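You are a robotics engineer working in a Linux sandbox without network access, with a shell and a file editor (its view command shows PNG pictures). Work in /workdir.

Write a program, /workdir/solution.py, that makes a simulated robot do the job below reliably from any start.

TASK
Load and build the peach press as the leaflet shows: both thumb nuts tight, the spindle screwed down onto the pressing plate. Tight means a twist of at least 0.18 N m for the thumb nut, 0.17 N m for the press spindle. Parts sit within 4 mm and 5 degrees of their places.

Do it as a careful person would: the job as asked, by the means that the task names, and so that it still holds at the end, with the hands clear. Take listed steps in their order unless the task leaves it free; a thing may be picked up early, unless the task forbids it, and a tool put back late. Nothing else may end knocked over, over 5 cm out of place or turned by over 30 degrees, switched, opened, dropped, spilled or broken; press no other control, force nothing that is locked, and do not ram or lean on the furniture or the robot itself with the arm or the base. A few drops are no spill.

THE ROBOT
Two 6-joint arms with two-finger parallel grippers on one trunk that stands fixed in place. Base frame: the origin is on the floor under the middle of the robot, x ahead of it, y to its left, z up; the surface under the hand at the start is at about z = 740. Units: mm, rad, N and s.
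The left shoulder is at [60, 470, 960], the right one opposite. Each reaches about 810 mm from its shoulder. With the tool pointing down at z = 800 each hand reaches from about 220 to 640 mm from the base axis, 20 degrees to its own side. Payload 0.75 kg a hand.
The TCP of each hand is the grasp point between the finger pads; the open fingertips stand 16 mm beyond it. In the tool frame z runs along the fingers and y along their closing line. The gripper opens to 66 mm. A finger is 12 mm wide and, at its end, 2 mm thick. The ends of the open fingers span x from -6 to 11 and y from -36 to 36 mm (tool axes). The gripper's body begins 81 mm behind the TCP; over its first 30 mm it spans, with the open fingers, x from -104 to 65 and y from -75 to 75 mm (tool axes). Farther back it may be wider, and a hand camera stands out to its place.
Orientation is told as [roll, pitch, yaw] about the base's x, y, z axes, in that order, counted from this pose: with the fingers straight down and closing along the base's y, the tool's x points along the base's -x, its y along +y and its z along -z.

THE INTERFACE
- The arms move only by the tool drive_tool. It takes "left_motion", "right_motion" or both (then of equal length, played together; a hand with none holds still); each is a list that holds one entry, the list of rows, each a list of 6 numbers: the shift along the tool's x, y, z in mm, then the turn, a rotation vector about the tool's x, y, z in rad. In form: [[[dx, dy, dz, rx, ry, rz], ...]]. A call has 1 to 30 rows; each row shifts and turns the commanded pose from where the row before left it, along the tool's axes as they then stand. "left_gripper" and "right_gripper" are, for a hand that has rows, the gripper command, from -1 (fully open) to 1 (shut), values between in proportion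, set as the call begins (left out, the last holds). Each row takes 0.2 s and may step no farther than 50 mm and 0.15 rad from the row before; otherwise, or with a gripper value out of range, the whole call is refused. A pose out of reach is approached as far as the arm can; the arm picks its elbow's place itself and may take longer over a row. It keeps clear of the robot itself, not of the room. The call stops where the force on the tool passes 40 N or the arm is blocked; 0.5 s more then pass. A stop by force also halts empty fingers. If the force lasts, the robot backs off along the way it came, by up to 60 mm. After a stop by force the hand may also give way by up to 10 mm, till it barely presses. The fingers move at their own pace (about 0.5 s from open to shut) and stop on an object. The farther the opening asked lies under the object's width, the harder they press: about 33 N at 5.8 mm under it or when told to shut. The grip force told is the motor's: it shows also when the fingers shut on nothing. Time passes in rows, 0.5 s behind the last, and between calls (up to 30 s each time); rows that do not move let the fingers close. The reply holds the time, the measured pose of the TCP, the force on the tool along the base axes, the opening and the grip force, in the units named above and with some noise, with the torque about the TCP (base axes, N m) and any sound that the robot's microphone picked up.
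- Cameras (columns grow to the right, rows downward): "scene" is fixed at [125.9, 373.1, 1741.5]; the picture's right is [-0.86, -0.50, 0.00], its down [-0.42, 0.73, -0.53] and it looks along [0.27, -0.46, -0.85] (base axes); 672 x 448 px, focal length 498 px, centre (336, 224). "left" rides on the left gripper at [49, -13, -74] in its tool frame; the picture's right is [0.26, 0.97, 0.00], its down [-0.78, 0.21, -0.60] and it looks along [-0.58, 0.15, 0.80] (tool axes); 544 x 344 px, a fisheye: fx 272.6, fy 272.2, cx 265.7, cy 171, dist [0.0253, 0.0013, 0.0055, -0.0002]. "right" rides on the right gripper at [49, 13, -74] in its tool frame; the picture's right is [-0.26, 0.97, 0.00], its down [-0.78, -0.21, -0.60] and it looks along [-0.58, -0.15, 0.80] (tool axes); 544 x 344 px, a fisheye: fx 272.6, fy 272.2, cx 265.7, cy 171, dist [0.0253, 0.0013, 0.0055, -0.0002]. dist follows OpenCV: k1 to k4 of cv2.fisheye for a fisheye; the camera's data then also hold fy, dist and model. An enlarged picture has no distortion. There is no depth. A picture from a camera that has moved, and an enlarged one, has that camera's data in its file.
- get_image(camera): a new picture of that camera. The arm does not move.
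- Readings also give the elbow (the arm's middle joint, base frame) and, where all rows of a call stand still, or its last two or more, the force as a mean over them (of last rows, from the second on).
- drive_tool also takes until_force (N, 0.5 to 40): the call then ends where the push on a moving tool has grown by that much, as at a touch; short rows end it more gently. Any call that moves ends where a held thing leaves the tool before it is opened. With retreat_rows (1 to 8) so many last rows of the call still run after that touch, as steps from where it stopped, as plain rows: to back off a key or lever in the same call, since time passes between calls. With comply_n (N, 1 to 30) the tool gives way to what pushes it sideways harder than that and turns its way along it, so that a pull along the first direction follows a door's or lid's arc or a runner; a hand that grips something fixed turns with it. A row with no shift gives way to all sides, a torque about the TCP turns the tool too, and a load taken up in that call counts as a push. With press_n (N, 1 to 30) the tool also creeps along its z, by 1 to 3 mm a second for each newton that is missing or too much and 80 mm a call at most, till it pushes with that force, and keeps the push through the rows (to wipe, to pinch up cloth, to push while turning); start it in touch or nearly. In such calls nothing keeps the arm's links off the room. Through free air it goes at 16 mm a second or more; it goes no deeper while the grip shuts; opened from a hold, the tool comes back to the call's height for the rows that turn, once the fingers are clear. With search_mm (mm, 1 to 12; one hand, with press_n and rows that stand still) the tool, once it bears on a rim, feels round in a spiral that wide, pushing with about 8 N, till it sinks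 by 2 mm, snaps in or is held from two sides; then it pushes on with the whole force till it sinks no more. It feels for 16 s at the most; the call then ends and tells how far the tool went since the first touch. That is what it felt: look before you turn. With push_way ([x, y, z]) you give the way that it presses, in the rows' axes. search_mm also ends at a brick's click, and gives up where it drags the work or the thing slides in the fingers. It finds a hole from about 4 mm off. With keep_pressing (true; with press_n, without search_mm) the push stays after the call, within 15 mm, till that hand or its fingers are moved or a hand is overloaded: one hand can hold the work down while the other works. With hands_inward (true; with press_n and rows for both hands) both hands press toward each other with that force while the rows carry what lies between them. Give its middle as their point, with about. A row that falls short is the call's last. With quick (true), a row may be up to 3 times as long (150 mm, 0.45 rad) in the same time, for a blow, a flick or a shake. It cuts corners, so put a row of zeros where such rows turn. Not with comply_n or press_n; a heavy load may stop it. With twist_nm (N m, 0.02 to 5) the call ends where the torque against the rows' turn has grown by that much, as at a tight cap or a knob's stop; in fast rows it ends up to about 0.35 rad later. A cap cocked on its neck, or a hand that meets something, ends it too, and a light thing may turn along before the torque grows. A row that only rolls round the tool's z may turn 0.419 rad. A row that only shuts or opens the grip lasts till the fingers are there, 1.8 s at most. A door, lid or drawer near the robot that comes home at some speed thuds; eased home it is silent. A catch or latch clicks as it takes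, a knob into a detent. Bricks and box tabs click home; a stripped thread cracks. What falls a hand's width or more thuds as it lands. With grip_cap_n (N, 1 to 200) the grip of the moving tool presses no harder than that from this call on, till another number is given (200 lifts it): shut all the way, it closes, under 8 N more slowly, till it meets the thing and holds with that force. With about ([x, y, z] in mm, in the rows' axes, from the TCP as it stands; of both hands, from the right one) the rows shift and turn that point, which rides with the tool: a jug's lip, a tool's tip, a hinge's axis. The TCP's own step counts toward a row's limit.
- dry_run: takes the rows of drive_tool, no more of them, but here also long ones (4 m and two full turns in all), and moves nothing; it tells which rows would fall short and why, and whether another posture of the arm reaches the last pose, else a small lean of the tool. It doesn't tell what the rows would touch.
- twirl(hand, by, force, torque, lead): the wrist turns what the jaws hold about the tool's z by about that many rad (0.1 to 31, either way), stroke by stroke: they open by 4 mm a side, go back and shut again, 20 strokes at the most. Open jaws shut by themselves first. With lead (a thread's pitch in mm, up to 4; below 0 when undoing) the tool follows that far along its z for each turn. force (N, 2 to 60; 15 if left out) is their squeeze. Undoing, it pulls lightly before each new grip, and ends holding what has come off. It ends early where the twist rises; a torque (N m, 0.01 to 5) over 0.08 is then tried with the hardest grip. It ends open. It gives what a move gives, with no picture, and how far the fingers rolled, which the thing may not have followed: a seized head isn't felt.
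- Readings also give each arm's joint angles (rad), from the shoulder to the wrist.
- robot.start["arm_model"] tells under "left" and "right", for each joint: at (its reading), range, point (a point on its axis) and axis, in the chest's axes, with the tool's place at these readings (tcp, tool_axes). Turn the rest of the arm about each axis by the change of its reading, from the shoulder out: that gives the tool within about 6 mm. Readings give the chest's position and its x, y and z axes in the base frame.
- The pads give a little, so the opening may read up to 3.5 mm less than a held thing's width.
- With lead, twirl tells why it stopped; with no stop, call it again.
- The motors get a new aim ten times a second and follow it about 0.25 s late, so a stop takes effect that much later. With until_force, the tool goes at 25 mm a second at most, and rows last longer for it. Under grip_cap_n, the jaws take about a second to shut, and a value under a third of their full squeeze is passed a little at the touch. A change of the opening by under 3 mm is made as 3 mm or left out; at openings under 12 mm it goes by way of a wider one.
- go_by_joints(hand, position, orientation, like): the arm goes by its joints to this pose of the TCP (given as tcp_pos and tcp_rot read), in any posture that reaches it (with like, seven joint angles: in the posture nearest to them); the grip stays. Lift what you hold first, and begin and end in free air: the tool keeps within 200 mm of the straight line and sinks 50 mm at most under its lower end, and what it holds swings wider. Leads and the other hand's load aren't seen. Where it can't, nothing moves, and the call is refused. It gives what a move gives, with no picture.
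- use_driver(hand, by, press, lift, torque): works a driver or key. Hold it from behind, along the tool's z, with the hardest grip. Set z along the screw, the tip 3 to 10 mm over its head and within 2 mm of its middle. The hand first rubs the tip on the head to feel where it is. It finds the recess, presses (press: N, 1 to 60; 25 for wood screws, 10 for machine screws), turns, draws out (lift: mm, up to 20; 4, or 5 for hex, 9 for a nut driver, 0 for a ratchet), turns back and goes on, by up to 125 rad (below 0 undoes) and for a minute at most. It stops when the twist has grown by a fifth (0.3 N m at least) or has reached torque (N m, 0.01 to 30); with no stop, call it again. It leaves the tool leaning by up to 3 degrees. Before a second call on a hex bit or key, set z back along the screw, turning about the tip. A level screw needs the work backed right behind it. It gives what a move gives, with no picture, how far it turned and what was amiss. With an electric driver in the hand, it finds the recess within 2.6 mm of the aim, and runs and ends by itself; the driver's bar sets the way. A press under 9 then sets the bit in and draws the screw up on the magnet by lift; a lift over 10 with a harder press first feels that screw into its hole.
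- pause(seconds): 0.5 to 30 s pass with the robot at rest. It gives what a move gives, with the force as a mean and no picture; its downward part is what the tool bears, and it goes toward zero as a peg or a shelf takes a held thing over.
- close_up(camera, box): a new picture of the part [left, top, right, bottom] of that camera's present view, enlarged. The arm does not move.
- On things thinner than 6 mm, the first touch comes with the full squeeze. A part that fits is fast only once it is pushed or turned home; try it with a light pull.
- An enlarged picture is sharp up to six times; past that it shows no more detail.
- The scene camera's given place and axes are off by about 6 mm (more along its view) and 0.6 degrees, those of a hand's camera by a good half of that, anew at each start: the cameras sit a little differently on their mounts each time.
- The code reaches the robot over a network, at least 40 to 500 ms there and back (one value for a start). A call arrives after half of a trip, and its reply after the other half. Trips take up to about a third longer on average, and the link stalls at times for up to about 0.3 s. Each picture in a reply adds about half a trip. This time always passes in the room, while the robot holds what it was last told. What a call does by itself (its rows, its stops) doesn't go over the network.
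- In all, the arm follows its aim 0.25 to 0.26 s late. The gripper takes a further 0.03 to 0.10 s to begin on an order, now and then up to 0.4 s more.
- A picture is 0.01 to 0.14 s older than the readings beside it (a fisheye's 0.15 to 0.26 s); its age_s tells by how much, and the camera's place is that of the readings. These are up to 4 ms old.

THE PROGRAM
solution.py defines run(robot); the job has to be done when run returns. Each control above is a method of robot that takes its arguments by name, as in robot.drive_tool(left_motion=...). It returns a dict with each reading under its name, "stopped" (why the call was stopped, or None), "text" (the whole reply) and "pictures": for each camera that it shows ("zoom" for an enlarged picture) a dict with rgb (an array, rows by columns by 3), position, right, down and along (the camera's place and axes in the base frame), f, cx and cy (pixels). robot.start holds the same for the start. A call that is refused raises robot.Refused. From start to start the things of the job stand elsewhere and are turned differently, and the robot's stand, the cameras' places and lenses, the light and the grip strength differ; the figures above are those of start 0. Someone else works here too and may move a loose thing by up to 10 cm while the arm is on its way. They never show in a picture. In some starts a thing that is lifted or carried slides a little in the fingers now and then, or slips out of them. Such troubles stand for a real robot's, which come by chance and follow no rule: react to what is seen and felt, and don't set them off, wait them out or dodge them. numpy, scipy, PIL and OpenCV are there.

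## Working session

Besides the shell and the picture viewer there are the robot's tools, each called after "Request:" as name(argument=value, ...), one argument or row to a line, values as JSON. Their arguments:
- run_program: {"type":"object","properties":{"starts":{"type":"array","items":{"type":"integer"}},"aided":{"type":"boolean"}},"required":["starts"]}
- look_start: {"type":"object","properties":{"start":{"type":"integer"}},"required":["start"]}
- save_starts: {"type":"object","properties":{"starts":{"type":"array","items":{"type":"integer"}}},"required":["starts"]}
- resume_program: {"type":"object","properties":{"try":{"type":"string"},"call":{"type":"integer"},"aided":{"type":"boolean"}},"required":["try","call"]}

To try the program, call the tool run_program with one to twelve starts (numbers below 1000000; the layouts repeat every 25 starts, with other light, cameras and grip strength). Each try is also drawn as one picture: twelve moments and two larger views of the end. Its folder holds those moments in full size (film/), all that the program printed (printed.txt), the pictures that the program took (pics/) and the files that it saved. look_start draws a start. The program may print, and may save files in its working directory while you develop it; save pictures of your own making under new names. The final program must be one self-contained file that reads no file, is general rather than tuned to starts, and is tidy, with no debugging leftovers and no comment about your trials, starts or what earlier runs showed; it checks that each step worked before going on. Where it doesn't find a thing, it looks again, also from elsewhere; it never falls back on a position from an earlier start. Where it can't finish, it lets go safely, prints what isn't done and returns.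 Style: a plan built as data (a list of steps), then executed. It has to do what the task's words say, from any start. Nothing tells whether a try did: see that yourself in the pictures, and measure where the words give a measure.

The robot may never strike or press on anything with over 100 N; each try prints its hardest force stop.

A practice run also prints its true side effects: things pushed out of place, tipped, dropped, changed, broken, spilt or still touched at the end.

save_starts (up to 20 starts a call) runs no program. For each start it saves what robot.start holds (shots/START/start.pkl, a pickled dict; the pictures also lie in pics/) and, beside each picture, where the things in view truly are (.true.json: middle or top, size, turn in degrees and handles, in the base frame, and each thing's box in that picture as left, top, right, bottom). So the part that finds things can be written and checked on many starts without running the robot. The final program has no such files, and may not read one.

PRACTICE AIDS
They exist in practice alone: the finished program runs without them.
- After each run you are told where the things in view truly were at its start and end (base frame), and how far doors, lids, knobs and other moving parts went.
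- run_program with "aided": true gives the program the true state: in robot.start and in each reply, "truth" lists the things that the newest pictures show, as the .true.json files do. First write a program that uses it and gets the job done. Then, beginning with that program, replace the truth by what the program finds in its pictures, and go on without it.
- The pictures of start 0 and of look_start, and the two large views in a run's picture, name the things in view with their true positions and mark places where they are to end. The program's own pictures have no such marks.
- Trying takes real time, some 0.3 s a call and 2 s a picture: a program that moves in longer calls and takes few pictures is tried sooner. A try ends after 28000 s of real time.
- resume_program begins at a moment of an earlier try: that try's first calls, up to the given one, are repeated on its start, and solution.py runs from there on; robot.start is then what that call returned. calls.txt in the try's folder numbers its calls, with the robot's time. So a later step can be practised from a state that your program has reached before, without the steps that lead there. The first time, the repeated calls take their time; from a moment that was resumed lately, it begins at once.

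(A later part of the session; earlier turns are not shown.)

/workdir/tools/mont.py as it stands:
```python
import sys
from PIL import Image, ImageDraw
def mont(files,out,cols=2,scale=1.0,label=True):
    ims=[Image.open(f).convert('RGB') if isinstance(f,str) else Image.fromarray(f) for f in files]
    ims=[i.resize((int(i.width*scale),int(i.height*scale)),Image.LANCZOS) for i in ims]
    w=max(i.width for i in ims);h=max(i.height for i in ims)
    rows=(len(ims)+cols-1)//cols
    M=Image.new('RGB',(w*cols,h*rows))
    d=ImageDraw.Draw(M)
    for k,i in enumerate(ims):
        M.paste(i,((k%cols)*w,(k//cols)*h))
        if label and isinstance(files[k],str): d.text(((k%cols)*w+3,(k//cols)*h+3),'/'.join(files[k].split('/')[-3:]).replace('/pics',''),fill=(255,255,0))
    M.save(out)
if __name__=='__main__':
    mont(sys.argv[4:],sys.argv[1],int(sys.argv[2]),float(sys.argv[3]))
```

```bash
cd /workdir; cat src/i_job.py; cat exp/harness.py; cat exp/tumble.py; cat exp/more.py; cat tools/go.sh
```

```text
# ---------------------------------------------------------------- the job

MOST_MISHAPS = 12


class Job:
    def __init__(self, robot):
        self.arms = [Arm(robot, side) for side in SHOULDERS]
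        self.room = Room(self.arms, [Thing(name, shape) for name, shape in THINGS])
        self.named = {thing.name: thing for thing in self.room.things}
        self.base = self.named['press base']
        self.scout, self.press = Scout(self.arms, self.room, self.base), Press(self.base, self.room)
        self.hands = Hands(self.arms, self.room, self.scout)
        self.mishaps = 0

    def look_around(self):
        """Calibrates the arms on the press base and finds everything on the table."""
        for arm in self.arms:
            self.room.park(arm)
        views, stations = [], list(SURVEYS)
        while not self.scout.find(self.base, views, spread=[12, 12, 12, 0.05, 0.05, 0.08]):
            if not stations:
                raise Trouble('the press base is nowhere to be seen')
            views += self.scout.survey(stations.pop(0))
        for arm in self.arms:
            self.scout.calibrate(arm)
        while [thing for thing in self.room.things if thing.pose is None and not self.scout.find(thing, views)]:
            if not stations:
                raise Trouble('not found: ' + ', '.join(thing.name for thing in self.room.things if thing.pose is None))
            views += self.scout.survey(stations.pop(0))
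        for thing in self.room.things:
            self.room.bed(thing)
        self.scout.find_table_edges(views)
        self.room.floor = TABLE

    def place_base(self):
        """Pulls the base to where the arms can work on it, after clearing its way."""
        hauler = Hauler(self.hands, self.base)
        for _ in range(10):
            pull = hauler.next_pull()
            if pull is None:
                return
            post, target, things, arm, wrist = pull
            if things:
                way = [Thing('', BASE, pose) for trail in TRAILS for pose in pulled(self.base.pose, post, target[None], trail)[0]]
                self.careful(things[0], self.hands.set_aside, things[0], keep_clear=way)
            else:
                self.careful(self.base, hauler.pull, post, target, arm, wrist)

    def careful(self, thing, action, *details, **options):
        """Carries out an action with a thing; after a mishap it frees the hands, looks again and gives False."""
        try:
            return action(*details, **options)
        except Trouble as trouble:
            print(f'{thing.name}: {trouble}')
            self.mishaps += 1
            if self.mishaps > MOST_MISHAPS or isinstance(trouble, Stuck):
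                raise
            try:
                for arm in self.arms:
                    self.hands.free(arm)
            except Slipped as slip:
                print(f'{thing.name}: {slip}')
            if isinstance(trouble, OutOfReach):
                self.place_base()
            else:
                self.scout.search(thing)
            return False

    def bring_over(self, arm, seat):
        """Holds the part over its seat and measures both; gives the goal."""
        thing = arm.held
        goal = self.hands.hover(arm, self.press.goal(seat), seat.entry)
        for _ in range(4):
            view = self.hands.measure_load(arm, carry(goal, around(75, 0)))
            if not self.press.measure(view, [thing]):
                self.scout.search(self.base)
                self.room.make_way(arm)
                goal = self.hands.hover(arm, self.press.goal(seat), seat.entry)
                continue
            goal = aligned(self.press.goal(seat), thing.pose, thing.shape)
            above = shift(z=seat.entry + HOVER) @ goal
            error = step_of(invert(above) @ thing.pose)
            if length(error[:2]) < 5 and length(error[3:]) < 4 * DEG:
                return goal
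            arm.straight(above @ invert(arm.in_hand), 8)
        raise Trouble(f'the {thing.name} could not be lined up with its place')

    def is_seated(self, arm, seat):
        thing = seat.thing
        view = arm.look(np.vstack([extent(thing, 8), carry(self.press.goal(seat), around(70, 0))]))
        self.press.measure(view, [thing])
        goal = aligned(self.press.goal(seat), thing.pose, thing.shape)
        seen = refit(view, thing.shape, goal, [2, 2, 1.5, 0.025, 0.025, 0.02], [6, 6, 6, 0.2, 0.2, 0.1], [self.base])
        if seen.near_merit < 0.45:
            thing.fallen = True
            self.scout.search(thing)
            return False
        thing.pose, thing.seen_from = seen.pose, view.eye
        height, sight = (invert(goal) @ seen.pose)[2, 3], unit(thing.middle - view.eye)
        if -6 < height < 3:
            thing.pose = shift(*sight * np.clip(-height / min(sight[2], -0.1), -6, 4)) @ seen.pose
            error = step_of(invert(goal) @ thing.pose)
            if length(error[:2]) < seat.leeway and length(error[3:]) < 3.5 * DEG:
                return True
        print(f'{thing.name}: it does not sit well, taking it up again')
        seat.leeway = max(seat.leeway, min(seat.leeway + 0.5, 3.2))
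        return False

    def try_seat(self, seat):
        thing, grips = seat.thing, GRIPS[seat.thing.shape]
        put_costs = self.hands.put_costs(thing, self.press.goal(seat), seat.entry)
        if not np.isfinite(put_costs).any():
            raise OutOfReach('its place is out of reach')
        if not np.isfinite(self.hands.pick_costs(thing).min(1) + put_costs).any():
            self.hands.set_aside(thing, put_costs)
            return False
        arm = self.hands.pick(thing, put_costs)
        if arm is None:
            return False
        for aside in np.vstack([np.zeros((2, 3)), around(1.2, 0, 4)]):
            goal = self.bring_over(arm, seat)
            if self.hands.lower(arm, shift(*aside) @ goal, seat.entry) < 2:
                break
            print(f'{thing.name}: it does not go down, trying again')
            arm.straight(shift(z=seat.entry + HOVER) @ goal @ invert(arm.in_hand), 8)
        else:
            raise Trouble(f'the {thing.name} does not go into its place')
        self.hands.let_go(arm, grips.release)
        return self.is_seated(arm, seat)

    def seat_part(self, name, centred_on=(), **place):
        thing = self.named[name]
        seat = Seat(thing, centred_on=[self.named[other] for other in centred_on], **place)
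        if not any(self.careful(thing, self.try_seat, seat) for _ in range(12)):
            raise Trouble(f'the {name} could not be put in its place')
        self.press.add(thing)

    def try_screwing(self, thing, thread):
        """Screws a seated part down; tells whether it got tight."""
        self.press.remove(thing)
        try:
            screwing = Screwing(self.hands, self.press, thing, thread)
            twist = screwing.run()
        finally:
            self.press.add(thing)
        if twist < thread.twist:
            raise Trouble(f'the {thing.name} is not tight yet')
        if screwing.left_to_go() > 3.5:
            raise Stuck(f'the {thing.name} is stuck {screwing.left_to_go():.0f} mm over its seat')
        print(f'{thing.name}: tight at {twist:.2f} N m')
        return True

    def screw_part(self, name, thread, **seat):
        thing = self.named[name]
        self.seat_part(name, **seat)
        for _ in range(5):
            if self.careful(self.base, self.try_screwing, thing, thread):
                return
            if not self.is_on_thread(thing):
                self.press.remove(thing)
                thing.fallen = True
                self.scout.search(thing)
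                self.seat_part(name, **seat)
        raise Trouble(f'the {name} does not get tight')

    def is_on_thread(self, thing):
        pose = self.base.pose @ self.press.seated[thing]
        views = (self.scout.look_down_on(arm, pose[:3, 3], 0, 40) for arm in self.scout.nearest_first(pose[:3, 3]))
        view = next(filter(None, views), None)
        return not view or fit(view, thing.shape, pose, [3, 3, 4, 0.02, 0.02, 0]).near_merit > 0.4

    def stand_clear(self):
        for arm in self.arms:
            self.hands.free(arm)
            self.room.park(arm)


THINGS = [('press base', BASE), ('leaflet', LEAFLET), ('cross bar', BAR), ('first peach ring', RING),
          ('second peach ring', RING), ('press spindle', SPINDLE), ('juice pan', PAN), ('drain plate', DRAIN),
          ('divider plate', DIVIDER), ('pressing plate', PRESSER), ('plate board', BOARD), ('fruit dish', DISH),
          ('first thumb nut', NUT), ('second thumb nut', NUT), ('press sleeve', SLEEVE), ('spindle rest', REST)]

PAN_FLOOR, BAR_TOP = RECESS_FLOOR + 4, POST_TOP + 16
NUT_THREAD = Thread(pitch=1.25, grasp=20, home=BAR_TOP, twist=0.18)
SPINDLE_THREAD = Thread(pitch=1.7, grasp=73, home=PAN_FLOOR + 84, twist=0.17)
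PLAN = [
    ('look over the table', Job.look_around, {}),
    ('bring the base within reach', Job.place_base, {}),
    ('juice pan into the base', Job.seat_part, dict(name='juice pan', z=RECESS_FLOOR, entry=5, leeway=2.8)),
    ('drain plate onto the pin', Job.seat_part,
     dict(name='drain plate', z=PAN_FLOOR, centred_on=['juice pan'], entry=7)),
    ('first peach ring', Job.seat_part, dict(name='first peach ring', z=PAN_FLOOR + 8, centred_on=['drain plate'])),
    ('divider plate', Job.seat_part, dict(name='divider plate', z=PAN_FLOOR + 24, centred_on=['drain plate'])),
    ('second peach ring', Job.seat_part, dict(name='second peach ring', z=PAN_FLOOR + 29, centred_on=['drain plate'])),
    ('sleeve over the stack', Job.seat_part,
     dict(name='press sleeve', z=PAN_FLOOR, centred_on=['drain plate', 'divider plate'], entry=45)),
    ('pressing plate into the sleeve', Job.seat_part,
     dict(name='pressing plate', z=PAN_FLOOR + 45, centred_on=['press sleeve'], entry=21, leeway=2.8)),
    ('cross bar onto the studs', Job.seat_part, dict(name='cross bar', z=POST_TOP, entry=STUD_TOP - POST_TOP, leeway=3)),
    ('first thumb nut, tight', Job.screw_part,
     dict(name='first thumb nut', z=STUD_TOP - 4.5, x=POST_X, entry=4.5, leeway=3, thread=NUT_THREAD)),
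    ('second thumb nut, tight', Job.screw_part,
     dict(name='second thumb nut', z=STUD_TOP - 4.5, x=-POST_X, entry=4.5, leeway=3, thread=NUT_THREAD)),
    ('spindle down onto the pressing plate, tight', Job.screw_part,
     dict(name='press spindle', z=BAR_TOP - 21, centred_on=['cross bar'], entry=21, leeway=5,
          thread=SPINDLE_THREAD)),
    ('hands clear', Job.stand_clear, {}),
]


def run(robot):
    job = Job(robot)
    for number, (title, action, details) in enumerate(PLAN):
        try:
            action(job, **details)
        except (Trouble, robot.Refused) as trouble:
            print(f'Stopped: {trouble}. Not done: ' + '; '.join(step[0] for step in PLAN[number:]))
            with suppress(Trouble, robot.Refused):
                job.stand_clear()
            return
# ---- development harness
import pickle,os,time,traceback,sys
np.set_printoptions(precision=1,suppress=True,linewidth=200)
exec(open('/workdir/exp/config.py').read())
class Spy:
    def __init__(s,r,n0=0): s.r=r;s.n=n0;s.start=r.start;s.Refused=r.Refused;s.truth=[];s.t=0;s.last=None
    def __getattr__(s,k):
        f=getattr(s.r,k)
        def g(**a):
            s.n+=1;r=f(**a);s.t=r.get('t',s.t);s.last=r
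            sd=next((x for x in('left','right') if x+'_motion' in a or a.get('hand')==x),None)
            if sd and sd+'_tcp_pos' in r:
                fr=sys._getframe(1);nm=[]
                while fr and len(nm)<5:
                    if fr.f_code.co_name not in('drive','<genexpr>') and fr.f_code.co_name not in nm:nm.append(fr.f_code.co_name)
                    fr=fr.f_back
                with open('trace.txt','a') as ff:builtins.print(s.n,f'{s.t:.0f}',sd[0],'<'.join(nm[:3]),len(a[sd+'_motion'][0]) if sd+'_motion' in a else 'J',np.round(r[sd+'_tcp_pos'],1).tolist(),np.round(np.array(r[sd+'_joint angles'])[[0,1,3,4,5,6]],2).tolist(),'F',np.round(r[sd+'_ft_force']).astype(int).tolist(),'o',r[sd+'_opening'],'STOP' if r.get('stopped') else '',file=ff)
            if k=='close_up':
                t=r.get('truth');s.truth=(t['things'] if isinstance(t,dict) else t) or []
            if r.get('stopped') or any('out of reach' in x for x in r) or k in('twirl',) or 'sound' in r['text'].lower() or 'heard' in r['text'].lower():
                log('!!',k,[l for l in r['text'].split('\n') if not l.startswith(('left_','right_','chest','t:','left joints','right joints'))])
            return r
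        return g
SPY=None;T0=time.time();JOB=None;FITS=[]
import builtins
def log(*a):
    with open('log.txt','a') as f:builtins.print(f'[{SPY.n} {SPY.t:.0f}s {time.time()-T0:.0f}]',*a,file=f)
def print(*a):log('>>',*a)
def shape_name(sh): return next((k for k,v in globals().items() if v is sh and k.isupper()),'PRESS')
_fit=fit
def fit(view,shape,guess,spread,others=()):
    r=_fit(view,shape,guess,spread,others);who=sys._getframe(1).f_code.co_name
    who=sys._getframe(2).f_code.co_name if who=='refit' else who
    if who in('find','<listcomp>','calibrate'):return r
    n=shape_name(shape);d=step_of(invert(guess)@r.pose);m=carry(r.pose,shape.middle[None])[0]
    tr=min(SPY.truth,key=lambda t:length(np.array(t['centre'])-m),default=None)
    log(f'  {who} {n} e{r.edges:.2f} p{r.paint:.2f} s{r.share:.2f} moved',d[:3],d[3:]/DEG,('truth '+str(m-tr['centre'])) if tr and length(m-tr['centre'])<30 else '')
    if not hasattr(view,'im'):view.im=view.rgb.copy();view.n=SPY.n
    k=Sketch(view,shape,r.pose,others)
    for u,w in k.pixels(r.pose,k.edges[:,0]):
        if abs(u)<2000 and abs(w)<2000:cv2.circle(view.im,(int(u*16),int(w*16)),14,(0,255,255) if n in('PRESS','BASE') else (255,0,255),-1,cv2.LINE_AA,4)
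    cv2.imwrite(f'ov{view.n:04d}.jpg',view.im[...,::-1])
    FITS.append(dict(n=SPY.n,who=who,name=n,guess=guess,spread=spread,pose=r.pose,cam=view.pose,tool=view.tool,side=view.arm.side,opening=view.opening,f=view.focal,c=view.centre,mount=view.arm.mount,colour=view.arm.table_colour,png=cv2.imencode('.png',view.rgb)[1],others=[(shape_name(o.shape),o.pose) for o in others],seated={t.name:p for t,p in JOB.press.seated.items()}))
    return r
_settle=Arm.settle
def settle(self,goal,riding=np.eye(4),*a,**k):
    n=SPY.n;ok=_settle(self,goal,riding,*a,**k);now=self.tool()@riding
    if VERBOSE:log('    settle',ok,SPY.n-n,now[:3,3]-goal[:3,3],step_of(now@invert(goal))[3:]/DEG,'F',self.force)
    return ok
Arm.settle=settle
_survey=Scout.survey;VIEWS=[]
def survey(self,st):
    v=_survey(self,st);VIEWS.extend(dict(side=x.arm.side,joints=x.joints,f=x.focal,c=x.centre,png=cv2.imencode('.png',x.rgb)[1]) for x in v);return v
Scout.survey=survey
_grip=Arm.grip
def grip(self,opening,*a,**k):
    _grip(self,opening,*a,**k)
    if opening==0:log('  grip',self.side,self.opening,SPY.last[self.side+'_grasp_force'],'tilt',round((np.pi-lean(self.tool()))/DEG),'q',np.round(self.joints,2).tolist())
Arm.grip=grip
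_look=Arm.look
def look(self,*a):
    n=SPY.n;v=_look(self,*a)
    if JOB.press.seated:watch('look')
    return v
Arm.look=look
_straight=Arm.straight
def straight(self,goal,*a,**k):
    ok=_straight(self,goal,*a,**k)
    if sys._getframe(1).f_code.co_name=='pull':log('    pull',ok,self.tool()[:3,3],goal[:3,3],'F',self.force,self.opening)
    return ok
Arm.straight=straight
WATCH=globals().get('WATCH',False);KNOWN={}
def watch(tag,pic=False):
    if pic:
        t=SPY.get_image(camera='scene').get('truth');t=(t['things'] if isinstance(t,dict) else t) or []
    else:t=SPY.truth
    out=[]
    for x in t:
        if x['name'] in('leaflet','thumb nut','press spindle') or length(np.array(x['centre'][:2])-JOB.base.pose[:2,3])>12:continue
        k=x['name'].split()[-2 if 'plate' in x['name'] else -1]+(str(int(x['centre'][2]>783)) if 'ring' in x['name'] else '');v=(*map(int,x['centre']),int(x['yaw']),x['tilt'])
        if KNOWN.get(k)!=v:out.append(f'{k}{v}'.replace(' ',''))
        KNOWN[k]=v
    if out:log('  ~',tag,*out)
_stroke=Screwing.stroke
def stroke(self):
    watch('before',WATCH);t=_stroke(self);log('  stroke',t,'left',round(self.left_to_go(),1),self.arm.force);watch('after',WATCH);return t
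Screwing.stroke=stroke
_tighten=Screwing.tighten
def tighten(self):
    n=SPY.n;TW.clear();t=_tighten(self);log('  tighten',round(t,2),SPY.n-n,'left',round(self.left_to_go(),1),' '.join(f'{100*a:.0f}/{100*(b-TW[0][1]):.0f}' for a,b in TW));return t
TW=[];_twist=Arm.twist
def twist(self):
    t=_twist(self);TW.append((t,self.joints[5]));return t
Arm.twist=twist
Screwing.tighten=tighten
def state(job,i):
    return dict(i=i,n=SPY.n,arms=[{k:v for k,v in a.__dict__.items() if k not in('robot','held')}|{'held':a.held and a.held.name} for a in job.arms],poses={k:t.pose for k,t in job.named.items()},seated={t.name:p for t,p in job.press.seated.items()},room=(job.room.front,job.room.right,job.room.floor))
def restore(robot,S):
    st=dict(robot.r.start);st['pictures']={a['side']:a['lens'] for a in S['arms']}
    for a in S['arms']:
        for k,v in(('_tcp_pos',[400,0,1000]),('_tcp_rot',[0,0,0]),('_opening',66),('_ft_force',[0]*3),('_ft_torque',[0]*3),('_joint angles',[0]*7)):st.setdefault(a['side']+k,v)
    robot.start=st;job=Job(robot)
    for a,d in zip(job.arms,S['arms']):a.__dict__.update(d);a.held=d['held'] and job.named[d['held']]
    for k,p in S['poses'].items():job.named[k].pose=p
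    for k,p in S['seated'].items():job.named[k].pose=job.base.pose@p;job.press.add(job.named[k])
    job.room.front,job.room.right,job.room.floor=S['room'];return job
def run(robot):
    global SPY,JOB
    SPY=Spy(robot);first=0
    if RESUME:
        S=pickle.load(open(f'/workdir/runs/{RESUME[0]}/state{RESUME[1]}.pkl','rb'));SPY.n=S['n'];job=restore(SPY,S);first=S['i']
    else:job=Job(SPY)
    JOB=job
    try:
        for i,(title,action,details) in list(enumerate(PLAN))[first:LAST]:
            log('==',i,title);action(job,**details);pickle.dump(state(job,i+1),open(f'state{i+1}.pkl','wb'))
            if i==0:
                pickle.dump(VIEWS,open('survey.pkl','wb'));log('found','; '.join(f'{k} {t.middle.round().astype(int).tolist()}' for k,t in job.named.items()),job.room.front,job.room.right)
        log('== end')
        if EXTRA:exec(open(EXTRA).read(),dict(globals(),job=job,robot=SPY))
    except Exception as e:log(''.join(l+'\n' for l in traceback.format_exc().split('\n') if 'File' in l or l[:1]!=' ')[-600:]);builtins.print('FAILED',i,repr(e)[:150])
    pickle.dump(FITS,open('fits.pkl','wb'));pickle.dump(VIEWS,open('survey.pkl','wb'))
import random
H=job.hands;room=job.room;rs=np.random.default_rng(int(abs(job.base.pose[0,3])*10))
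def truth_of(thing):
    t=SPY.get_image(camera='scene').get('truth');t=(t['things'] if isinstance(t,dict) else t) or []
    nm=thing.name.replace('first ','').replace('second ','')
    return [(x['centre'],x.get('tilt')) for x in t if x['name']==nm]
def tumble(thing,phi):
    g=GRIPS[thing.shape];tl=np.array([np.pi-lean(t) for t in g.tools])
    later=np.tile(np.where(tl<0.8,8*(0.8-tl),30),(2,1))
    for _ in range(3):
        arm=H.pick(thing,later)
        if arm:break
    H.measure_load(arm)
    sp=H.free_spots(thing,());best=None
    gaps=np.array([min(o.distance(p[:3,3][None]+[0,0,10]).min() for o in room.others(thing)) for p in sp]);sp=sp[(gaps>55)&(sp[:,0,3]>room.front+110)&(sp[:,0,3]<560)][:60:3] 
    pts=thing.shape.creases[:,0]
    for h in range(2,160,8):
      for p in sp:
        for ax in ('x','y'):
          for sg in(1,-1):
            if thing.shape is BAR and ax=='y':continue
            R=turn(ax,sg*phi*DEG)@likenesses(thing.shape)@shift(*-thing.shape.middle)
            z=-carry(R[0],pts)[:,2].min()
            P=shift(*p[:2,3],TABLE+h+z)@turn('z',np.arange(0,360,45)*DEG)[:,None]@R
            T=(P@invert(arm.in_hand)).reshape(-1,4,4)
            if thing.shape is not BAR and ax=='x':continue
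            ok=(T[:,2,2]<0.1)&(np.abs(T[:,2,1])<(1.1 if thing.shape is BAR else .2));T=T[ok]
            if len(T):
                c=work_costs(room,arm,[thing],T,g.release,10)
                if np.isfinite(c.min()) and (best is None or c.min()<best[0]):best=c.min(),T[c.argmin()]
      if best:break
    log('TUMBLE',thing.name,phi,'h',h)
    room.travel(arm,arm.solve(best[1]));arm.drop(fallen=True);arm.grip(OPEN);arm.straight(arm.tool()@shift(z=-40),8)
    log('  truth',truth_of(thing))
for name,phi in TUMBLES:
    thing=job.named[name]
    try:
        tumble(thing,phi)
        job.scout.search(thing);log('  FOUND',thing.middle,'lean',round(lean(thing.pose)/DEG))
        for k in range(4):
            if lean(thing.pose)<0.2 or thing.shape is SPINDLE and lean(thing.pose)<2:break
            log('  aside',job.careful(thing,H.set_aside,thing),thing.middle,round(lean(thing.pose)/DEG))
        log('  RESULT',truth_of(thing));job.mishaps=0
    except Exception as e:
        log('  ERROR',traceback.format_exc()[-500:])
        for a in job.arms:
            a.held=None;a.grip(OPEN)
TUMBLES=[('first thumb nut',128),('drain plate',128),('cross bar',90),('pressing plate',115),('press sleeve',88),('second thumb nut',88),('first peach ring',88)]
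#!/bin/bash
# go.sh [run i [last [extra [verbose]]]]
cd /workdir
if [ -n "$1" ] && [ "$1" != - ]; then R="('$1',$2)"; python -c "import pickle;print('resume call',pickle.load(open('runs/$1/state$2.pkl','rb'))['n'])"; else R=None; fi
X=None; [ -n "$4" ] && [ "$4" != - ] && X="'/workdir/$4'"
echo "RESUME=$R;LAST=${3:-None};EXTRA=$X;VERBOSE=${5:-True}" > exp/config.py; [ -f exp/more.py ] && cat exp/more.py >> exp/config.py
python tools/build.py exp/harness.py && python -c "import solution"
```

```bash
cd /workdir; cat tools/dev.py tools/ed.py tools/build.py; for s in 11 12 13 14; do echo "=== $s"; grep -E "TUMBLE|truth \[|FOUND|aside|RESULT|ERROR|>>" runs/047_start$s/log.txt | grep -v "moved" | cut -c1-170; done
```

```text
import sys,glob,pickle,time,types
sys.path.insert(0,'/workdir/tools')
from build import source
from mont import mont
open('/workdir/tmp/lib.py','w').write(source());sys.path.insert(0,'/workdir/tmp')
from lib import *
np.set_printoptions(precision=2,suppress=True,linewidth=200)
DATA={int(f.split('start')[1].split('/')[0]):f for f in sorted(glob.glob('/workdir/runs/01[34]*/data.pkl'))}
def load(s,cal=True):
    D=pickle.load(open(DATA[s],'rb'));st=dict(D['start']);st['pictures']=D['lens'];st.setdefault('left_joint angles',[0]*7);st.setdefault('right_joint angles',[0]*7);rb=types.SimpleNamespace(start=st)
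    arms={k:Arm(rb,k) for k in SHOULDERS};V=[]
    for sh in D['shots'][1:]:
        p=dict(sh['pic']);p['rgb']=cv2.imdecode(p['png'],1);a=arms[sh['side']];a.opening=sh['opening'];a.joints=arm_joints(a.given_root,camera_pose(p)@invert(a.given_mount));v=View(p,a);v.tag=sh['tag'];v.info=sh;V.append(v)
    for a in arms.values():
        a.table_colour=table_colour([v for v in V if v.arm is a and v.tag=='survey'])
    if cal:
        C=pickle.load(open(f'/workdir/tmp/cal{s}.pkl','rb'))
        for k,a in arms.items():a.correct(C[k]);a.mount_doubt=1.
        D['base']=C['base']
    return D,arms,V
def truth(D,name): return [t for t in D['truth'] if t['name']==name]
def tpose(t): return shift(*t['centre'][:2],TABLE)@turn('z',t['yaw']*DEG)
def draw(v,shape,pose,s=1,others=(),im=None,col=(255,0,255)):
    if im is None: im=cv2.resize(v.rgb,None,fx=s,fy=s,interpolation=cv2.INTER_CUBIC)
    k=Sketch(v,shape,pose,others)
    for u,w in k.pixels(pose,k.edges[:,0]):
        if abs(u)<2000 and abs(w)<2000: cv2.circle(im,(int(((u+.5)*s-.5)*16),int(((w+.5)*s-.5)*16)),18,col,-1,cv2.LINE_AA,4)
    return im
NAMES={'press base':BASE,'juice pan':PAN,'drain plate':DRAIN,'peach ring':RING,'divider plate':DIVIDER,'press sleeve':SLEEVE,'pressing plate':PRESSER,'cross bar':BAR,'thumb nut':NUT,'press spindle':SPINDLE,'fruit dish':DISH,'plate board':BOARD,'spindle rest':REST,'leaflet':LEAFLET}
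def job_at(run,i):
    S=pickle.load(open(f'/workdir/runs/{run}/state{i}.pkl','rb'));st={'pictures':{a['side']:a['lens'] for a in S['arms']}}
    for a in S['arms']:
        for k,v in(('_tcp_pos',[400,0,1000]),('_tcp_rot',[0,0,0]),('_opening',66),('_ft_force',[0]*3),('_ft_torque',[0]*3),('_joint angles',[0]*7)):st[a['side']+k]=v
    job=Job(types.SimpleNamespace(start=st))
    for a,d in zip(job.arms,S['arms']):a.__dict__.update(d);a.held=d['held'] and job.named[d['held']]
    for k,p in S['poses'].items():job.named[k].pose=p
    for k,p in S['seated'].items():job.named[k].pose=job.base.pose@p;job.press.add(job.named[k])
    job.room.front,job.room.right,job.room.floor=S['room'];return job
def fit_view(F):
    a=types.SimpleNamespace(opening=F['opening'],joints=None,tool=lambda j=None:F['tool'],mount=F['mount'],mount_doubt=1.2,table_colour=F['colour'],side=F['side'])
    return View(dict(rgb=cv2.imdecode(F['png'],1),f=F['f'],cx=F['c'][0],cy=F['c'][1]),a)
def fits(run): return pickle.load(open(f'/workdir/runs/{run}/fits.pkl','rb'))
def sub(f,a,b,n=1):
    f='/workdir/'+f;s=open(f).read(); assert a in s,(f,a); assert n==0 or s.count(a)==1,('ambiguous',f,a); open(f,'w').write(s.replace(a,b))
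def cut(f,a,b,new):
    f='/workdir/'+f;s=open(f).read();i=s.index(a);j=s.index(b,i) if b else len(s);open(f,'w').write(s[:i]+new+s[j:])
import sys,glob,re
def source(extra=()):
    R=lambda f:open('/workdir/src/'+f).read()
    files=sorted(f.split('/')[-1] for f in glob.glob('/workdir/src/*.py'))
    s=''.join(R(f) for f in files if f not in('b_parts.py','c_colours.py'))
    s=s.replace('#SHAPES\n',R('b_parts.py')).replace('#COLOURS\n',R('c_colours.py'))
    s=re.sub(r'\n{4,}','\n\n\n',s).rstrip('\n')+'\n'
    return s+''.join('\n\n'+open(f).read() for f in extra)
if __name__=='__main__':
    s=source(sys.argv[1:]);compile(s,'solution.py','exec');open('/workdir/solution.py','w').write(s)
=== 11
[98 213s 216] TUMBLE first thumb nut 128 h 106
[104 230s 230]   truth [([371.0, -31.0, 748.0], 0), ([361.0, -571.0, 748.0], 0)]
[104 230s 230] >> first thumb nut: looking for it again
[114 254s 254]   FOUND [373.9 -28.7 748.5] lean 0
[115 254s 255]   RESULT [([371.0, -31.0, 748.0], 0), ([361.0, -571.0, 748.0], 0)]
[137 290s 279] TUMBLE drain plate 128 h 98
[139 302s 289]   ERROR   if all(arm.follow(leg, min(pace, limit)) for leg, limit in zip(legs, (15, pace, 12)) if len(leg)):
[165 341s 315] TUMBLE cross bar 90 h 74
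[171 355s 328]   truth [([369.0, -236.0, 811.0], 89)]
[171 355s 328] >> cross bar: looking for it again
[178 371s 344]   FOUND [ 514.2 -136.2  763.5] lean 84
[183 380s 349]   aside False [ 515.9 -137.6  765.6] 80
[189 388s 354]   aside False [ 517.4 -131.6  754.4] 85
[210 432s 388]   aside False [ 625.7 -213.8  798.3] 90
[221 455s 411]   aside False [ 497.7 -225.1  801.7] 92
[222 455s 413]   RESULT [([289.0, -447.0, 748.0], 180)]
[249 496s 436] TUMBLE pressing plate 115 h 74
[254 510s 447]   truth [([364.0, 359.0, 758.0], 121)]
[254 510s 447] >> pressing plate: looking for it again
[261 523s 457]   FOUND [366.4 361.5 757.7] lean 120
[330 638s 564]   aside True [296.4  90.2 758.5] 0
[331 638s 565]   RESULT [([294.0, 87.0, 759.0], 0)]
[351 671s 584] TUMBLE press sleeve 88 h 2
[352 675s 587]   ERROR  if all(arm.follow(leg, min(pace, limit)) for leg, limit in zip(legs, (15, pace, 12)) if len(leg)):
[381 717s 613] TUMBLE second thumb nut 88 h 2
[387 732s 625]   truth [([371.0, -31.0, 748.0], 0), ([397.0, -121.0, 754.0], 90)]
[387 732s 625] >> second thumb nut: looking for it again
[395 746s 637]   FOUND [ 396.3 -115.4  754.9] lean 90
[400 758s 644] >> second thumb nut: looking for it again
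[408 773s 656]   aside False [ 400.6 -118.6  754.9] 90
[469 880s 755]   aside True [296.4 -49.7 748.5] 0
[470 880s 756]   RESULT [([371.0, -31.0, 748.0], 0), ([293.0, -52.0, 748.0], 0)]
[490 916s 780] TUMBLE first peach ring 88 h 2
[496 932s 792]   truth [([377.0, -385.0, 752.0], 0), ([444.0, -301.0, 766.0], 90)]
[496 932s 792] >> first peach ring: looking for it again
[504 950s 807]   FOUND [ 384.6 -334.3  863.2] lean 82
[508 960s 814] >> first peach ring: looking for it again
[515 977s 828]   aside False [ 448.  -298.3  766.1] 90
[548 1034s 867]   aside True [ 471.4 -296.7  748. ] 0
[549 1034s 868]   RESULT [([377.0, -385.0, 752.0], 0), ([467.0, -299.0, 748.0], 0)]
=== 12
[106 186s 205] TUMBLE first thumb nut 128 h 106
[113 202s 221]   truth [([351.0, -283.0, 748.0], 0), ([618.0, -93.0, 748.0], 0)]
[113 202s 221] >> first thumb nut: looking for it again
[120 218s 238]   FOUND [ 378.9 -357.1  882.8] lean 30
[124 227s 248] >> first thumb nut: looking for it again
[130 240s 264]   aside False [ 361.4 -395.   883.5] 16
[134 247s 270] >> first thumb nut: looking for it again
[140 259s 286]   aside False [ 337.2 -439.7  883. ] 19
[144 267s 292] >> first thumb nut: looking for it again
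[151 278s 306]   aside False [ 346.6 -413.   881.5] 22
[155 285s 312] >> first thumb nut: looking for it again
[161 293s 320]   aside False [ 353.1 -278.9  748.5] 0
[162 293s 321]   RESULT [([351.0, -283.0, 748.0], 0), ([618.0, -93.0, 748.0], 0)]
[183 320s 337] TUMBLE drain plate 128 h 42
[189 332s 347]   truth []
[189 332s 347] >> drain plate: looking for it again
[196 343s 354]   FOUND [425.9 253.7 743.8] lean 0
[197 343s 355]   RESULT []
[221 374s 378] TUMBLE cross bar 90 h 66
[227 386s 388]   truth []
[227 386s 388] >> cross bar: looking for it again
[234 396s 397]   FOUND [494.7 -54.7 748. ] lean 0
[235 396s 398]   RESULT []
[256 424s 417] TUMBLE pressing plate 115 h 26
[262 440s 429]   truth []
[262 440s 429] >> pressing plate: looking for it again
[272 461s 449]   FOUND [564.5 364.4 766.7] lean 120
[276 466s 454] >> pressing plate: looking for it again
[283 478s 467]   aside False [571.  346.4 858.4] 108
[287 487s 475] >> pressing plate: looking for it again
[294 502s 491]   aside False [563.5 343.5 888.8] 107
[298 513s 500] >> pressing plate: looking for it again
[305 529s 516]   aside False [570.7 338.7 855.7] 108
[309 540s 524] >> pressing plate: looking for it again
[316 554s 538]   aside False [562.1 341.  892.3] 107
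[317 554s 539]   RESULT []
[333 573s 552] TUMBLE press sleeve 88 h 2
[338 585s 562]   truth []
[338 585s 562] >> press sleeve: looking for it again
[345 597s 573]   FOUND [311.1 349.6 772.5] lean 90
[374 636s 604]   aside True [308.5 351.1 773. ] 0
[375 636s 605]   RESULT []
[397 662s 623] TUMBLE second thumb nut 88 h 2
[403 675s 635]   truth []
[403 675s 635] >> second thumb nut: looking for it again
[410 684s 644]   FOUND [ 313.2 -558.9  754.9] lean 90
[424 706s 659] >> second thumb nut: no hold, trying again
[427 710s 661]   aside False [ 312.8 -559.8  754.9] 90
[489 801s 747]   aside True [239.7   1.1 748.5] 0
[490 801s 747]   RESULT []
[509 827s 766] >> first peach ring: no hold, trying again
[529 848s 784] >> first peach ring: no hold, trying again
[550 871s 804] >> first peach ring: no hold, trying again
[553 875s 807]   ERROR Traceback (most recent call last):
=== 13
[113 198s 211] TUMBLE first thumb nut 128 h 106
[118 211s 223]   truth [([372.0, -463.0, 748.0], 0), ([461.0, -290.0, 748.0], 0)]
[118 211s 223] >> first thumb nut: looking for it again
[128 229s 242]   FOUND [ 366.5 -463.1  748.5] lean 0
[129 229s 244]   RESULT [([372.0, -463.0, 748.0], 0), ([461.0, -290.0, 748.0], 0)]
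[148 254s 260] TUMBLE drain plate 128 h 42
[154 268s 271]   truth [([436.0, 547.0, 744.0], 180)]
[154 268s 271] >> drain plate: looking for it again
[161 279s 279]   FOUND [430.8 546.4 743.8] lean 0
[162 279s 280]   RESULT [([436.0, 547.0, 744.0], 180)]
[187 313s 303] TUMBLE cross bar 90 h 74
[194 332s 319]   truth [([424.0, -176.0, 748.0], 0)]
[194 332s 319] >> cross bar: looking for it again
[201 342s 327]   FOUND [ 418.7 -176.7  748. ] lean 0
[202 342s 328]   RESULT [([424.0, -176.0, 748.0], 0)]
[221 366s 343] TUMBLE pressing plate 115 h 74
[227 379s 353]   truth [([366.0, 612.0, 759.0], 0)]
[227 379s 353] >> pressing plate: looking for it again
[234 389s 361]   FOUND [361.3 611.7 758.5] lean 0
[235 389s 363]   RESULT [([366.0, 612.0, 759.0], 0)]
[255 410s 376] TUMBLE press sleeve 88 h 2
[260 421s 386]   truth [([524.0, 501.0, 772.0], 90)]
[260 421s 386] >> press sleeve: looking for it again
[267 433s 397]   FOUND [518.9 500.5 772.5] lean 90
[296 471s 427]   aside True [532.3 501.5 773. ] 0
[297 471s 428]   RESULT [([537.0, 502.0, 773.0], 0)]
[316 494s 444] TUMBLE second thumb nut 88 h 2
[322 507s 455]   truth [([372.0, -463.0, 748.0], 0), ([396.0, -377.0, 754.0], 90)]
[322 507s 455] >> second thumb nut: looking for it again
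[329 521s 471]   FOUND [ 311.6 -366.2  882. ] lean 26
[333 528s 477] >> second thumb nut: looking for it again
[339 540s 494]   aside False [ 355.1 -454.3  780.7] 6
[340 540s 495]   RESULT [([372.0, -463.0, 748.0], 0), ([396.0, -377.0, 754.0], 90)]
[362 568s 521] TUMBLE first peach ring 88 h 2
[367 578s 531]   truth [([431.0, -413.0, 766.0], 90), ([302.0, -363.0, 752.0], 0)]
[367 578s 531] >> first peach ring: looking for it again
[374 588s 539]   FOUND [ 426.5 -413.2  766.1] lean 90
[406 630s 572]   aside True [ 426.7 -410.   748. ] 0
[407 630s 573]   RESULT []
=== 14
[108 210s 222] TUMBLE first thumb nut 128 h 114
[113 224s 233]   truth [([523.0, -454.0, 748.0], 0), ([253.0, -322.0, 748.0], 0)]
[113 224s 233] >> first thumb nut: looking for it again
[121 238s 245]   FOUND [ 527.3 -459.8  748.5] lean 0
[122 238s 246]   RESULT [([523.0, -454.0, 748.0], 0), ([253.0, -322.0, 748.0], 0)]
[143 268s 265] TUMBLE drain plate 128 h 42
[149 282s 277]   truth []
[149 282s 277] >> drain plate: looking for it again
[156 294s 286]   FOUND [511.6 561.2 743.8] lean 0
[157 294s 287]   RESULT []
[163 306s 293] >> cross bar: looking for it again
[187 342s 318] TUMBLE cross bar 90 h 74
[193 359s 334]   truth [([464.0, -311.0, 805.0], 89)]
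[193 359s 334] >> cross bar: looking for it again
[205 384s 358]   FOUND [ 434.1 -119.4  780.8] lean 50
[211 399s 368] >> cross bar: looking for it again
[219 419s 388]   aside False [497.9 -13.  770.6] 101
[226 433s 397]   aside False [498.9 -14.3 766.9] 94
[248 478s 428]   aside False [469.8 -61.9 806.4] 102
[265 501s 443] >> cross bar: no hold, trying again
[268 506s 446]   aside False [469.7 -62.6 802.1] 103
[269 506s 446]   RESULT [([260.0, -252.0, 752.0], 173)]
[290 536s 467] TUMBLE pressing plate 115 h 74
[296 551s 480]   truth [([353.0, 650.0, 759.0], 0)]
[296 551s 480] >> pressing plate: looking for it again
[303 563s 491]   FOUND [362.3 647.7 758.5] lean 0
[304 563s 492]   RESULT [([353.0, 650.0, 759.0], 0)]
[324 588s 509] TUMBLE press sleeve 88 h 2
[329 601s 521]   truth [([398.0, 428.0, 772.0], 90)]
[329 601s 521] >> press sleeve: looking for it again
[337 616s 533]   FOUND [404.8 424.8 772.5] lean 90
[368 662s 566]   aside True [401.  426.5 773. ] 0
[369 662s 567]   RESULT [([394.0, 430.0, 773.0], 180)]
[388 692s 588] >> second thumb nut: no hold, trying again
[413 722s 615] >> second thumb nut: no hold, trying again
[438 755s 642] >> second thumb nut: no hold, trying again
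[441 760s 646]   ERROR Traceback (most recent call last):
[473 804s 687]   ERROR Traceback (most recent call last):
```

```bash
cd /workdir; ls runs/047_start13/ov*.jpg | tr '\n' ' ' | sed 's#runs/047_start13/##g'; echo; ls runs/047_start13/pics | tail -50 | tr '\n' ' '; echo; grep -n -A3 -B8 "no hold" runs/047_start12/log.txt | cut -c1-220 | sed -n 1,70p;  grep -n -B6 "no hold" runs/047_start14/log.txt | cut -c1-220 | sed -n 8,24p
```

```text
ov0093.jpg ov0113.jpg ov0128.jpg ov0135.jpg ov0148.jpg ov0161.jpg ov0168.jpg ov0174.jpg ov0187.jpg ov0201.jpg ov0207.jpg ov0221.jpg ov0234.jpg ov0239.jpg ov0255.jpg ov0267.jpg ov0272.jpg ov0285.jpg ov0296.jpg ov0303.jpg ov0316.jpg ov0329.jpg ov0333.jpg ov0339.jpg ov0345.jpg ov0362.jpg ov0374.jpg ov0379.jpg ov0393.jpg ov0406.jpg 
292_scene.json 292_scene.png 296_zoom.json 296_zoom.png 299_zoom.json 299_zoom.png 305_zoom.json 305_zoom.png 318_zoom.json 318_zoom.png 330_zoom.json 330_zoom.png 331_scene.json 331_scene.png 337_zoom.json 337_zoom.png 350_zoom.json 350_zoom.png 357_scene.json 357_scene.png 361_zoom.json 361_zoom.png 364_zoom.json 364_zoom.png 368_zoom.json 368_zoom.png 371_zoom.json 371_zoom.png 375_zoom.json 375_zoom.png 376_scene.json 376_scene.png 381_zoom.json 381_zoom.png 398_zoom.json 398_zoom.png 404_scene.json 404_scene.png 408_zoom.json 408_zoom.png 411_zoom.json 411_zoom.png 416_zoom.json 416_zoom.png 431_zoom.json 431_zoom.png 444_zoom.json 444_zoom.png 445_scene.json 445_scene.png 
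170-[410 684s 643]   examine NUT e0.66 p1.00 s1.00 moved [0.3 1.6 0.2] [0.2 2.4 0. ] 
171-[410 684s 643]   examine NUT e0.17 p0.96 s1.00 moved [ 2.6 -2.6  1.5] [ 3.1 -4.9 -0. ] 
172-[410 684s 644]   examine NUT e0.31 p0.95 s1.00 moved [ 2.5  2.1 -0.7] [-3.8 -2.6 -0. ] 
173-[410 684s 644]   examine NUT e0.31 p0.82 s1.00 moved [ 0.9 -4.3  2.4] [-4.8 -0.2  0.3] 
174-[410 684s 644]   FOUND [ 313.2 -558.9  754.9] lean 90
175-[415 694s 651]   recheck NUT e0.69 p0.57 s1.00 moved [-0.9 -0.5  0.1] [-0.1 -0.   0. ] 
176-[415 694s 652]   recheck NUT e0.69 p0.57 s1.00 moved [-0.8 -0.3 -0.2] [-0.8 -0.6  0. ] 
177-[424 706s 659] !! drive_tool ['stops so far: 1, the hardest at 40 N', 'stopped in row 4 (right hand): the force on the tool passed its limit at 40 N (the readings are from after the stop); the commanded pose is now t
178:[424 706s 659] >> second thumb nut: no hold, trying again
179-[427 710s 661]   aside False [ 312.8 -559.8  754.9] 90
180-[434 724s 671]   recheck NUT e0.73 p0.44 s1.00 moved [ 0.4 -0.7  1. ] [-0.5 -1.4 -0. ] 
181-[434 724s 672]   recheck NUT e0.71 p0.43 s1.00 moved [ 0.4 -0.7  1.1] [-0.1 -0.9 -0. ] 
--
189-[468 772s 717]   grip left 28.5 28.5 tilt 78 q [-0.4, 0.7, 1.53, -1.42, 1.54, 1.23]
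190-[475 783s 729]   measure_load NUT e0.77 p0.02 s0.73 moved [ 0.4 -0.   0.4] [ 1.4 -0.3  0. ] 
191-[475 783s 729]   measure_load NUT e0.75 p0.02 s0.72 moved [0.8 0.1 1. ] [ 1.4 -1.1 -0.1] 
192-[478 790s 737]   measure_load NUT e0.83 p0.01 s0.72 moved [0.1 0.  0.2] [0.1 0.2 0. ] 
193-[489 801s 747]   recheck NUT e0.82 p0.50 s1.00 moved [-0.1  0.3  1.1] [ 0.5 -0.5 -0.7] 
194-[489 801s 747]   aside True [239.7   1.1 748.5] 0
195-[490 801s 747]   RESULT []
196-[497 815s 755]   recheck RING e0.78 p1.00 s1.00 moved [-0.2  1.5  3.9] [-0.1 -0.   0. ] 
197:[509 827s 766] >> first peach ring: no hold, trying again
198-[518 837s 774]   recheck RING e0.79 p1.00 s1.00 moved [4.5 4.5 3.6] [-0.1 -0.  -0. ] 
199:[529 848s 784] >> first peach ring: no hold, trying again
200-[538 858s 792]   recheck RING e0.78 p1.00 s1.00 moved [2.1 4.9 3.9] [-0.1 -0.1  0. ] 
201:[550 871s 804] >> first peach ring: no hold, trying again
202-[553 875s 807]   ERROR Traceback (most recent call last):
203-  File "<string>", line 38, in <module>
204-  File "<string>", line 13, in tumble
--
107-[354 640s 549]   grip left 3.0 33.2 tilt 63 q [0.41, 0.75, 1.83, -0.73, 1.53, 2.08]
108-[358 648s 557]   measure_load SLEEVE e0.92 p1.00 s0.41 moved [-1.2 -1.  -1.7] [-0.5  1.  -0. ] truth [ 7.4 -3.1  1. ]
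109-[368 662s 566]   recheck SLEEVE e0.83 p1.00 s0.92 moved [ 0.1 -0.1 -0. ] [-1.   0.3  0.1] truth [ 7.1 -3.7  0.7]
110-[368 662s 566]   aside True [401.  426.5 773. ] 0
111-[369 662s 567]   RESULT [([394.0, 430.0, 773.0], 180)]
112-[375 674s 573]   recheck NUT e0.82 p0.98 s1.00 moved [-0.5  0.4 -0.2] [ 0.  -0.1 -0. ] truth [ 3.4 -4.1  0.3]
113:[388 692s 588] >> second thumb nut: no hold, trying again
114-[397 703s 597]   recheck NUT e0.77 p0.92 s1.00 moved [ 0.  -0.7 -0.2] [-0.  -0.1 -0. ] truth [ 3.6 -4.6  0.3]
115:[413 722s 615] >> second thumb nut: no hold, trying again
116-[422 734s 624]   recheck NUT e0.82 p0.87 s1.00 moved [-0.4 -0.1 -0.2] [ 0.  -0.1 -0. ] truth [ 3.3 -4.3  0.3]
117:[438 755s 642] >> second thumb nut: no hold, trying again
```

```bash
cd /workdir; awk '$1>=490 && $1<=512' runs/047_start12/trace.txt | cut -c1-190; echo; awk '$1>=372 && $1<=392' runs/047_start14/trace.txt | cut -c1-190; python tools/mont.py tmp/m.png 4 0.75 runs/047_start13/ov0161.jpg runs/047_start13/ov0135.jpg runs/047_start12/ov0120.jpg runs/047_start13/ov0329.jpg runs/047_start12/ov0497.jpg runs/047_start14/ov0375.jpg runs/047_start14/ov0337.jpg runs/047_start14/ov0368.jpg
```

```text
491 803 l follow<travel<park 3 [253.8, -4.5, 835.0] [1.09, 0.78, 1.15, 0.26, 1.34, 1.02] F [1, 0, -5] o 65.6 
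492 807 l follow<travel<park 16 [378.2, 460.6, 1090.9] [-0.02, -0.14, 1.63, 0.08, 1.64, -0.04] F [9, 0, 3] o 65.6 
493 811 r follow<travel<pick 16 [401.8, -365.0, 836.7] [0.58, 0.6, 1.69, -0.52, 1.49, 2.58] F [-1, -1, 3] o 65.6 
494 813 r follow<travel<pick 5 [401.5, -365.5, 793.8] [0.58, 0.7, 1.68, -0.53, 1.41, 2.63] F [-5, -4, 3] o 65.6 
495 814 r grip<pick<tumble 1 [401.7, -365.4, 793.7] [0.58, 0.7, 1.68, -0.53, 1.41, 2.63] F [-5, -2, 4] o 65.6 
498 816 r grip<grasp<pick 1 [402.1, -365.2, 793.6] [0.58, 0.7, 1.68, -0.53, 1.41, 2.63] F [-4, -4, 2] o 65.6 
499 817 r follow<straight<grasp 4 [396.2, -388.0, 779.0] [0.54, 0.69, 1.77, -0.56, 1.32, 2.66] F [7, 5, -5] o 65.6 
500 818 r settle<grasp<pick 1 [393.8, -390.6, 776.8] [0.54, 0.69, 1.78, -0.57, 1.31, 2.66] F [1, 1, -1] o 65.6 
501 819 r settle<grasp<pick 1 [393.7, -394.6, 774.2] [0.53, 0.69, 1.79, -0.58, 1.3, 2.66] F [3, 3, 0] o 65.6 
502 820 r settle<grasp<pick 1 [391.3, -397.4, 770.8] [0.53, 0.69, 1.81, -0.58, 1.28, 2.66] F [4, 2, -1] o 65.6 
503 820 r settle<grasp<pick 1 [391.0, -397.3, 769.5] [0.53, 0.69, 1.82, -0.58, 1.27, 2.66] F [4, 3, -1] o 65.6 
504 822 r settle<grasp<pick 4 [389.6, -400.5, 764.8] [0.52, 0.7, 1.82, -0.58, 1.26, 2.67] F [-2, 0, 6] o 65.6 
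505 823 r settle<grasp<pick 1 [389.7, -400.7, 764.7] [0.52, 0.7, 1.82, -0.59, 1.26, 2.67] F [4, 9, 8] o 65.6 
506 824 r settle<grasp<pick 1 [389.9, -401.1, 764.6] [0.52, 0.7, 1.82, -0.59, 1.25, 2.67] F [2, 9, 12] o 65.6 
507 825 r settle<grasp<pick 4 [390.8, -403.1, 764.8] [0.52, 0.7, 1.83, -0.59, 1.25, 2.67] F [-4, 4, 9] o 65.9 
508 826 r settle<grasp<pick 4 [391.5, -403.6, 764.8] [0.52, 0.71, 1.82, -0.59, 1.26, 2.67] F [-8, 3, 14] o 65.9 
509 827 r settle<grasp<pick 1 [391.6, -403.7, 764.7] [0.52, 0.71, 1.82, -0.59, 1.26, 2.67] F [-2, 5, 15] o 65.9 
510 828 r grip<let_go<grasp 1 [391.7, -403.8, 764.8] [0.52, 0.71, 1.82, -0.59, 1.26, 2.67] F [-2, 6, 15] o 65.9 
511 830 r follow<straight<let_go 9 [398.5, -372.5, 795.2] [0.57, 0.68, 1.72, -0.54, 1.4, 2.62] F [-1, -1, -4] o 65.6 
512 831 r grip<let_go<grasp 1 [398.6, -372.2, 795.6] [0.57, 0.68, 1.71, -0.54, 1.4, 2.62] F [0, 1, -4] o 65.6 

372 671 r follow<travel<pick 5 [254.1, -284.9, 796.7] [0.88, 0.57, 1.91, -0.16, 1.39, 2.88] F [-1, 0, 3] o 66.0 
373 672 r grip<pick<tumble 1 [254.1, -284.9, 796.6] [0.88, 0.57, 1.91, -0.16, 1.39, 2.88] F [-1, 0, 4] o 66.0 
376 675 r grip<grasp<pick 1 [254.2, -284.9, 796.4] [0.88, 0.57, 1.91, -0.16, 1.39, 2.88] F [-1, -2, 4] o 45.9 
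377 677 r follow<straight<grasp 5 [247.5, -303.9, 777.2] [0.86, 0.59, 1.97, -0.18, 1.31, 2.9] F [2, 4, 2] o 45.9 
378 678 r settle<grasp<pick 1 [248.4, -305.7, 776.6] [0.86, 0.59, 1.98, -0.18, 1.31, 2.9] F [4, 4, -2] o 45.9 
379 679 r settle<grasp<pick 1 [246.4, -307.7, 775.2] [0.86, 0.59, 1.99, -0.18, 1.3, 2.89] F [4, 6, -2] o 45.9 
380 681 r settle<grasp<pick 4 [244.1, -314.0, 769.6] [0.85, 0.61, 2.0, -0.19, 1.28, 2.89] F [2, 3, -1] o 45.9 
381 682 r settle<grasp<pick 1 [243.8, -314.2, 769.3] [0.85, 0.61, 2.0, -0.18, 1.28, 2.9] F [3, 4, -2] o 45.9 
382 683 r settle<grasp<pick 1 [244.0, -314.2, 768.7] [0.84, 0.61, 2.0, -0.18, 1.28, 2.9] F [4, 4, -2] o 45.9 
383 684 r settle<grasp<pick 4 [245.7, -316.6, 766.1] [0.84, 0.61, 2.01, -0.19, 1.26, 2.89] F [6, 8, 11] o 45.9 
384 685 r settle<grasp<pick 1 [245.6, -318.6, 764.9] [0.84, 0.6, 2.03, -0.2, 1.24, 2.89] F [7, 9, 12] o 45.9 
385 687 r settle<grasp<pick 4 [245.3, -318.8, 765.0] [0.84, 0.6, 2.03, -0.2, 1.24, 2.9] F [7, 7, 16] o 45.5 
386 688 r settle<grasp<pick 4 [244.0, -319.7, 764.8] [0.85, 0.6, 2.03, -0.2, 1.24, 2.9] F [8, 10, 17] o 45.5 
387 690 r settle<grasp<pick 4 [242.3, -320.9, 764.4] [0.85, 0.6, 2.04, -0.2, 1.24, 2.9] F [-1, 0, 19] o 45.9 
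388 692 r settle<grasp<pick 4 [242.4, -320.9, 764.1] [0.85, 0.61, 2.03, -0.2, 1.24, 2.9] F [-2, 0, 29] o 45.9 
389 692 r grip<let_go<grasp 1 [242.4, -321.0, 764.1] [0.85, 0.61, 2.03, -0.2, 1.24, 2.9] F [-2, 0, 28] o 46.2 
390 695 r follow<straight<let_go 9 [246.0, -292.5, 789.4] [0.88, 0.6, 1.92, -0.16, 1.4, 2.87] F [-2, -2, -6] o 45.9 
391 696 r grip<let_go<grasp 1 [247.4, -291.5, 790.5] [0.88, 0.6, 1.91, -0.16, 1.4, 2.87] F [-2, -1, -4] o 66.0 
392 698 r follow<travel<pick 4 [245.5, -293.1, 820.9] [0.88, 0.53, 1.91, -0.15, 1.5, 2.84] F [3, 3, -6] o 66.0 
```

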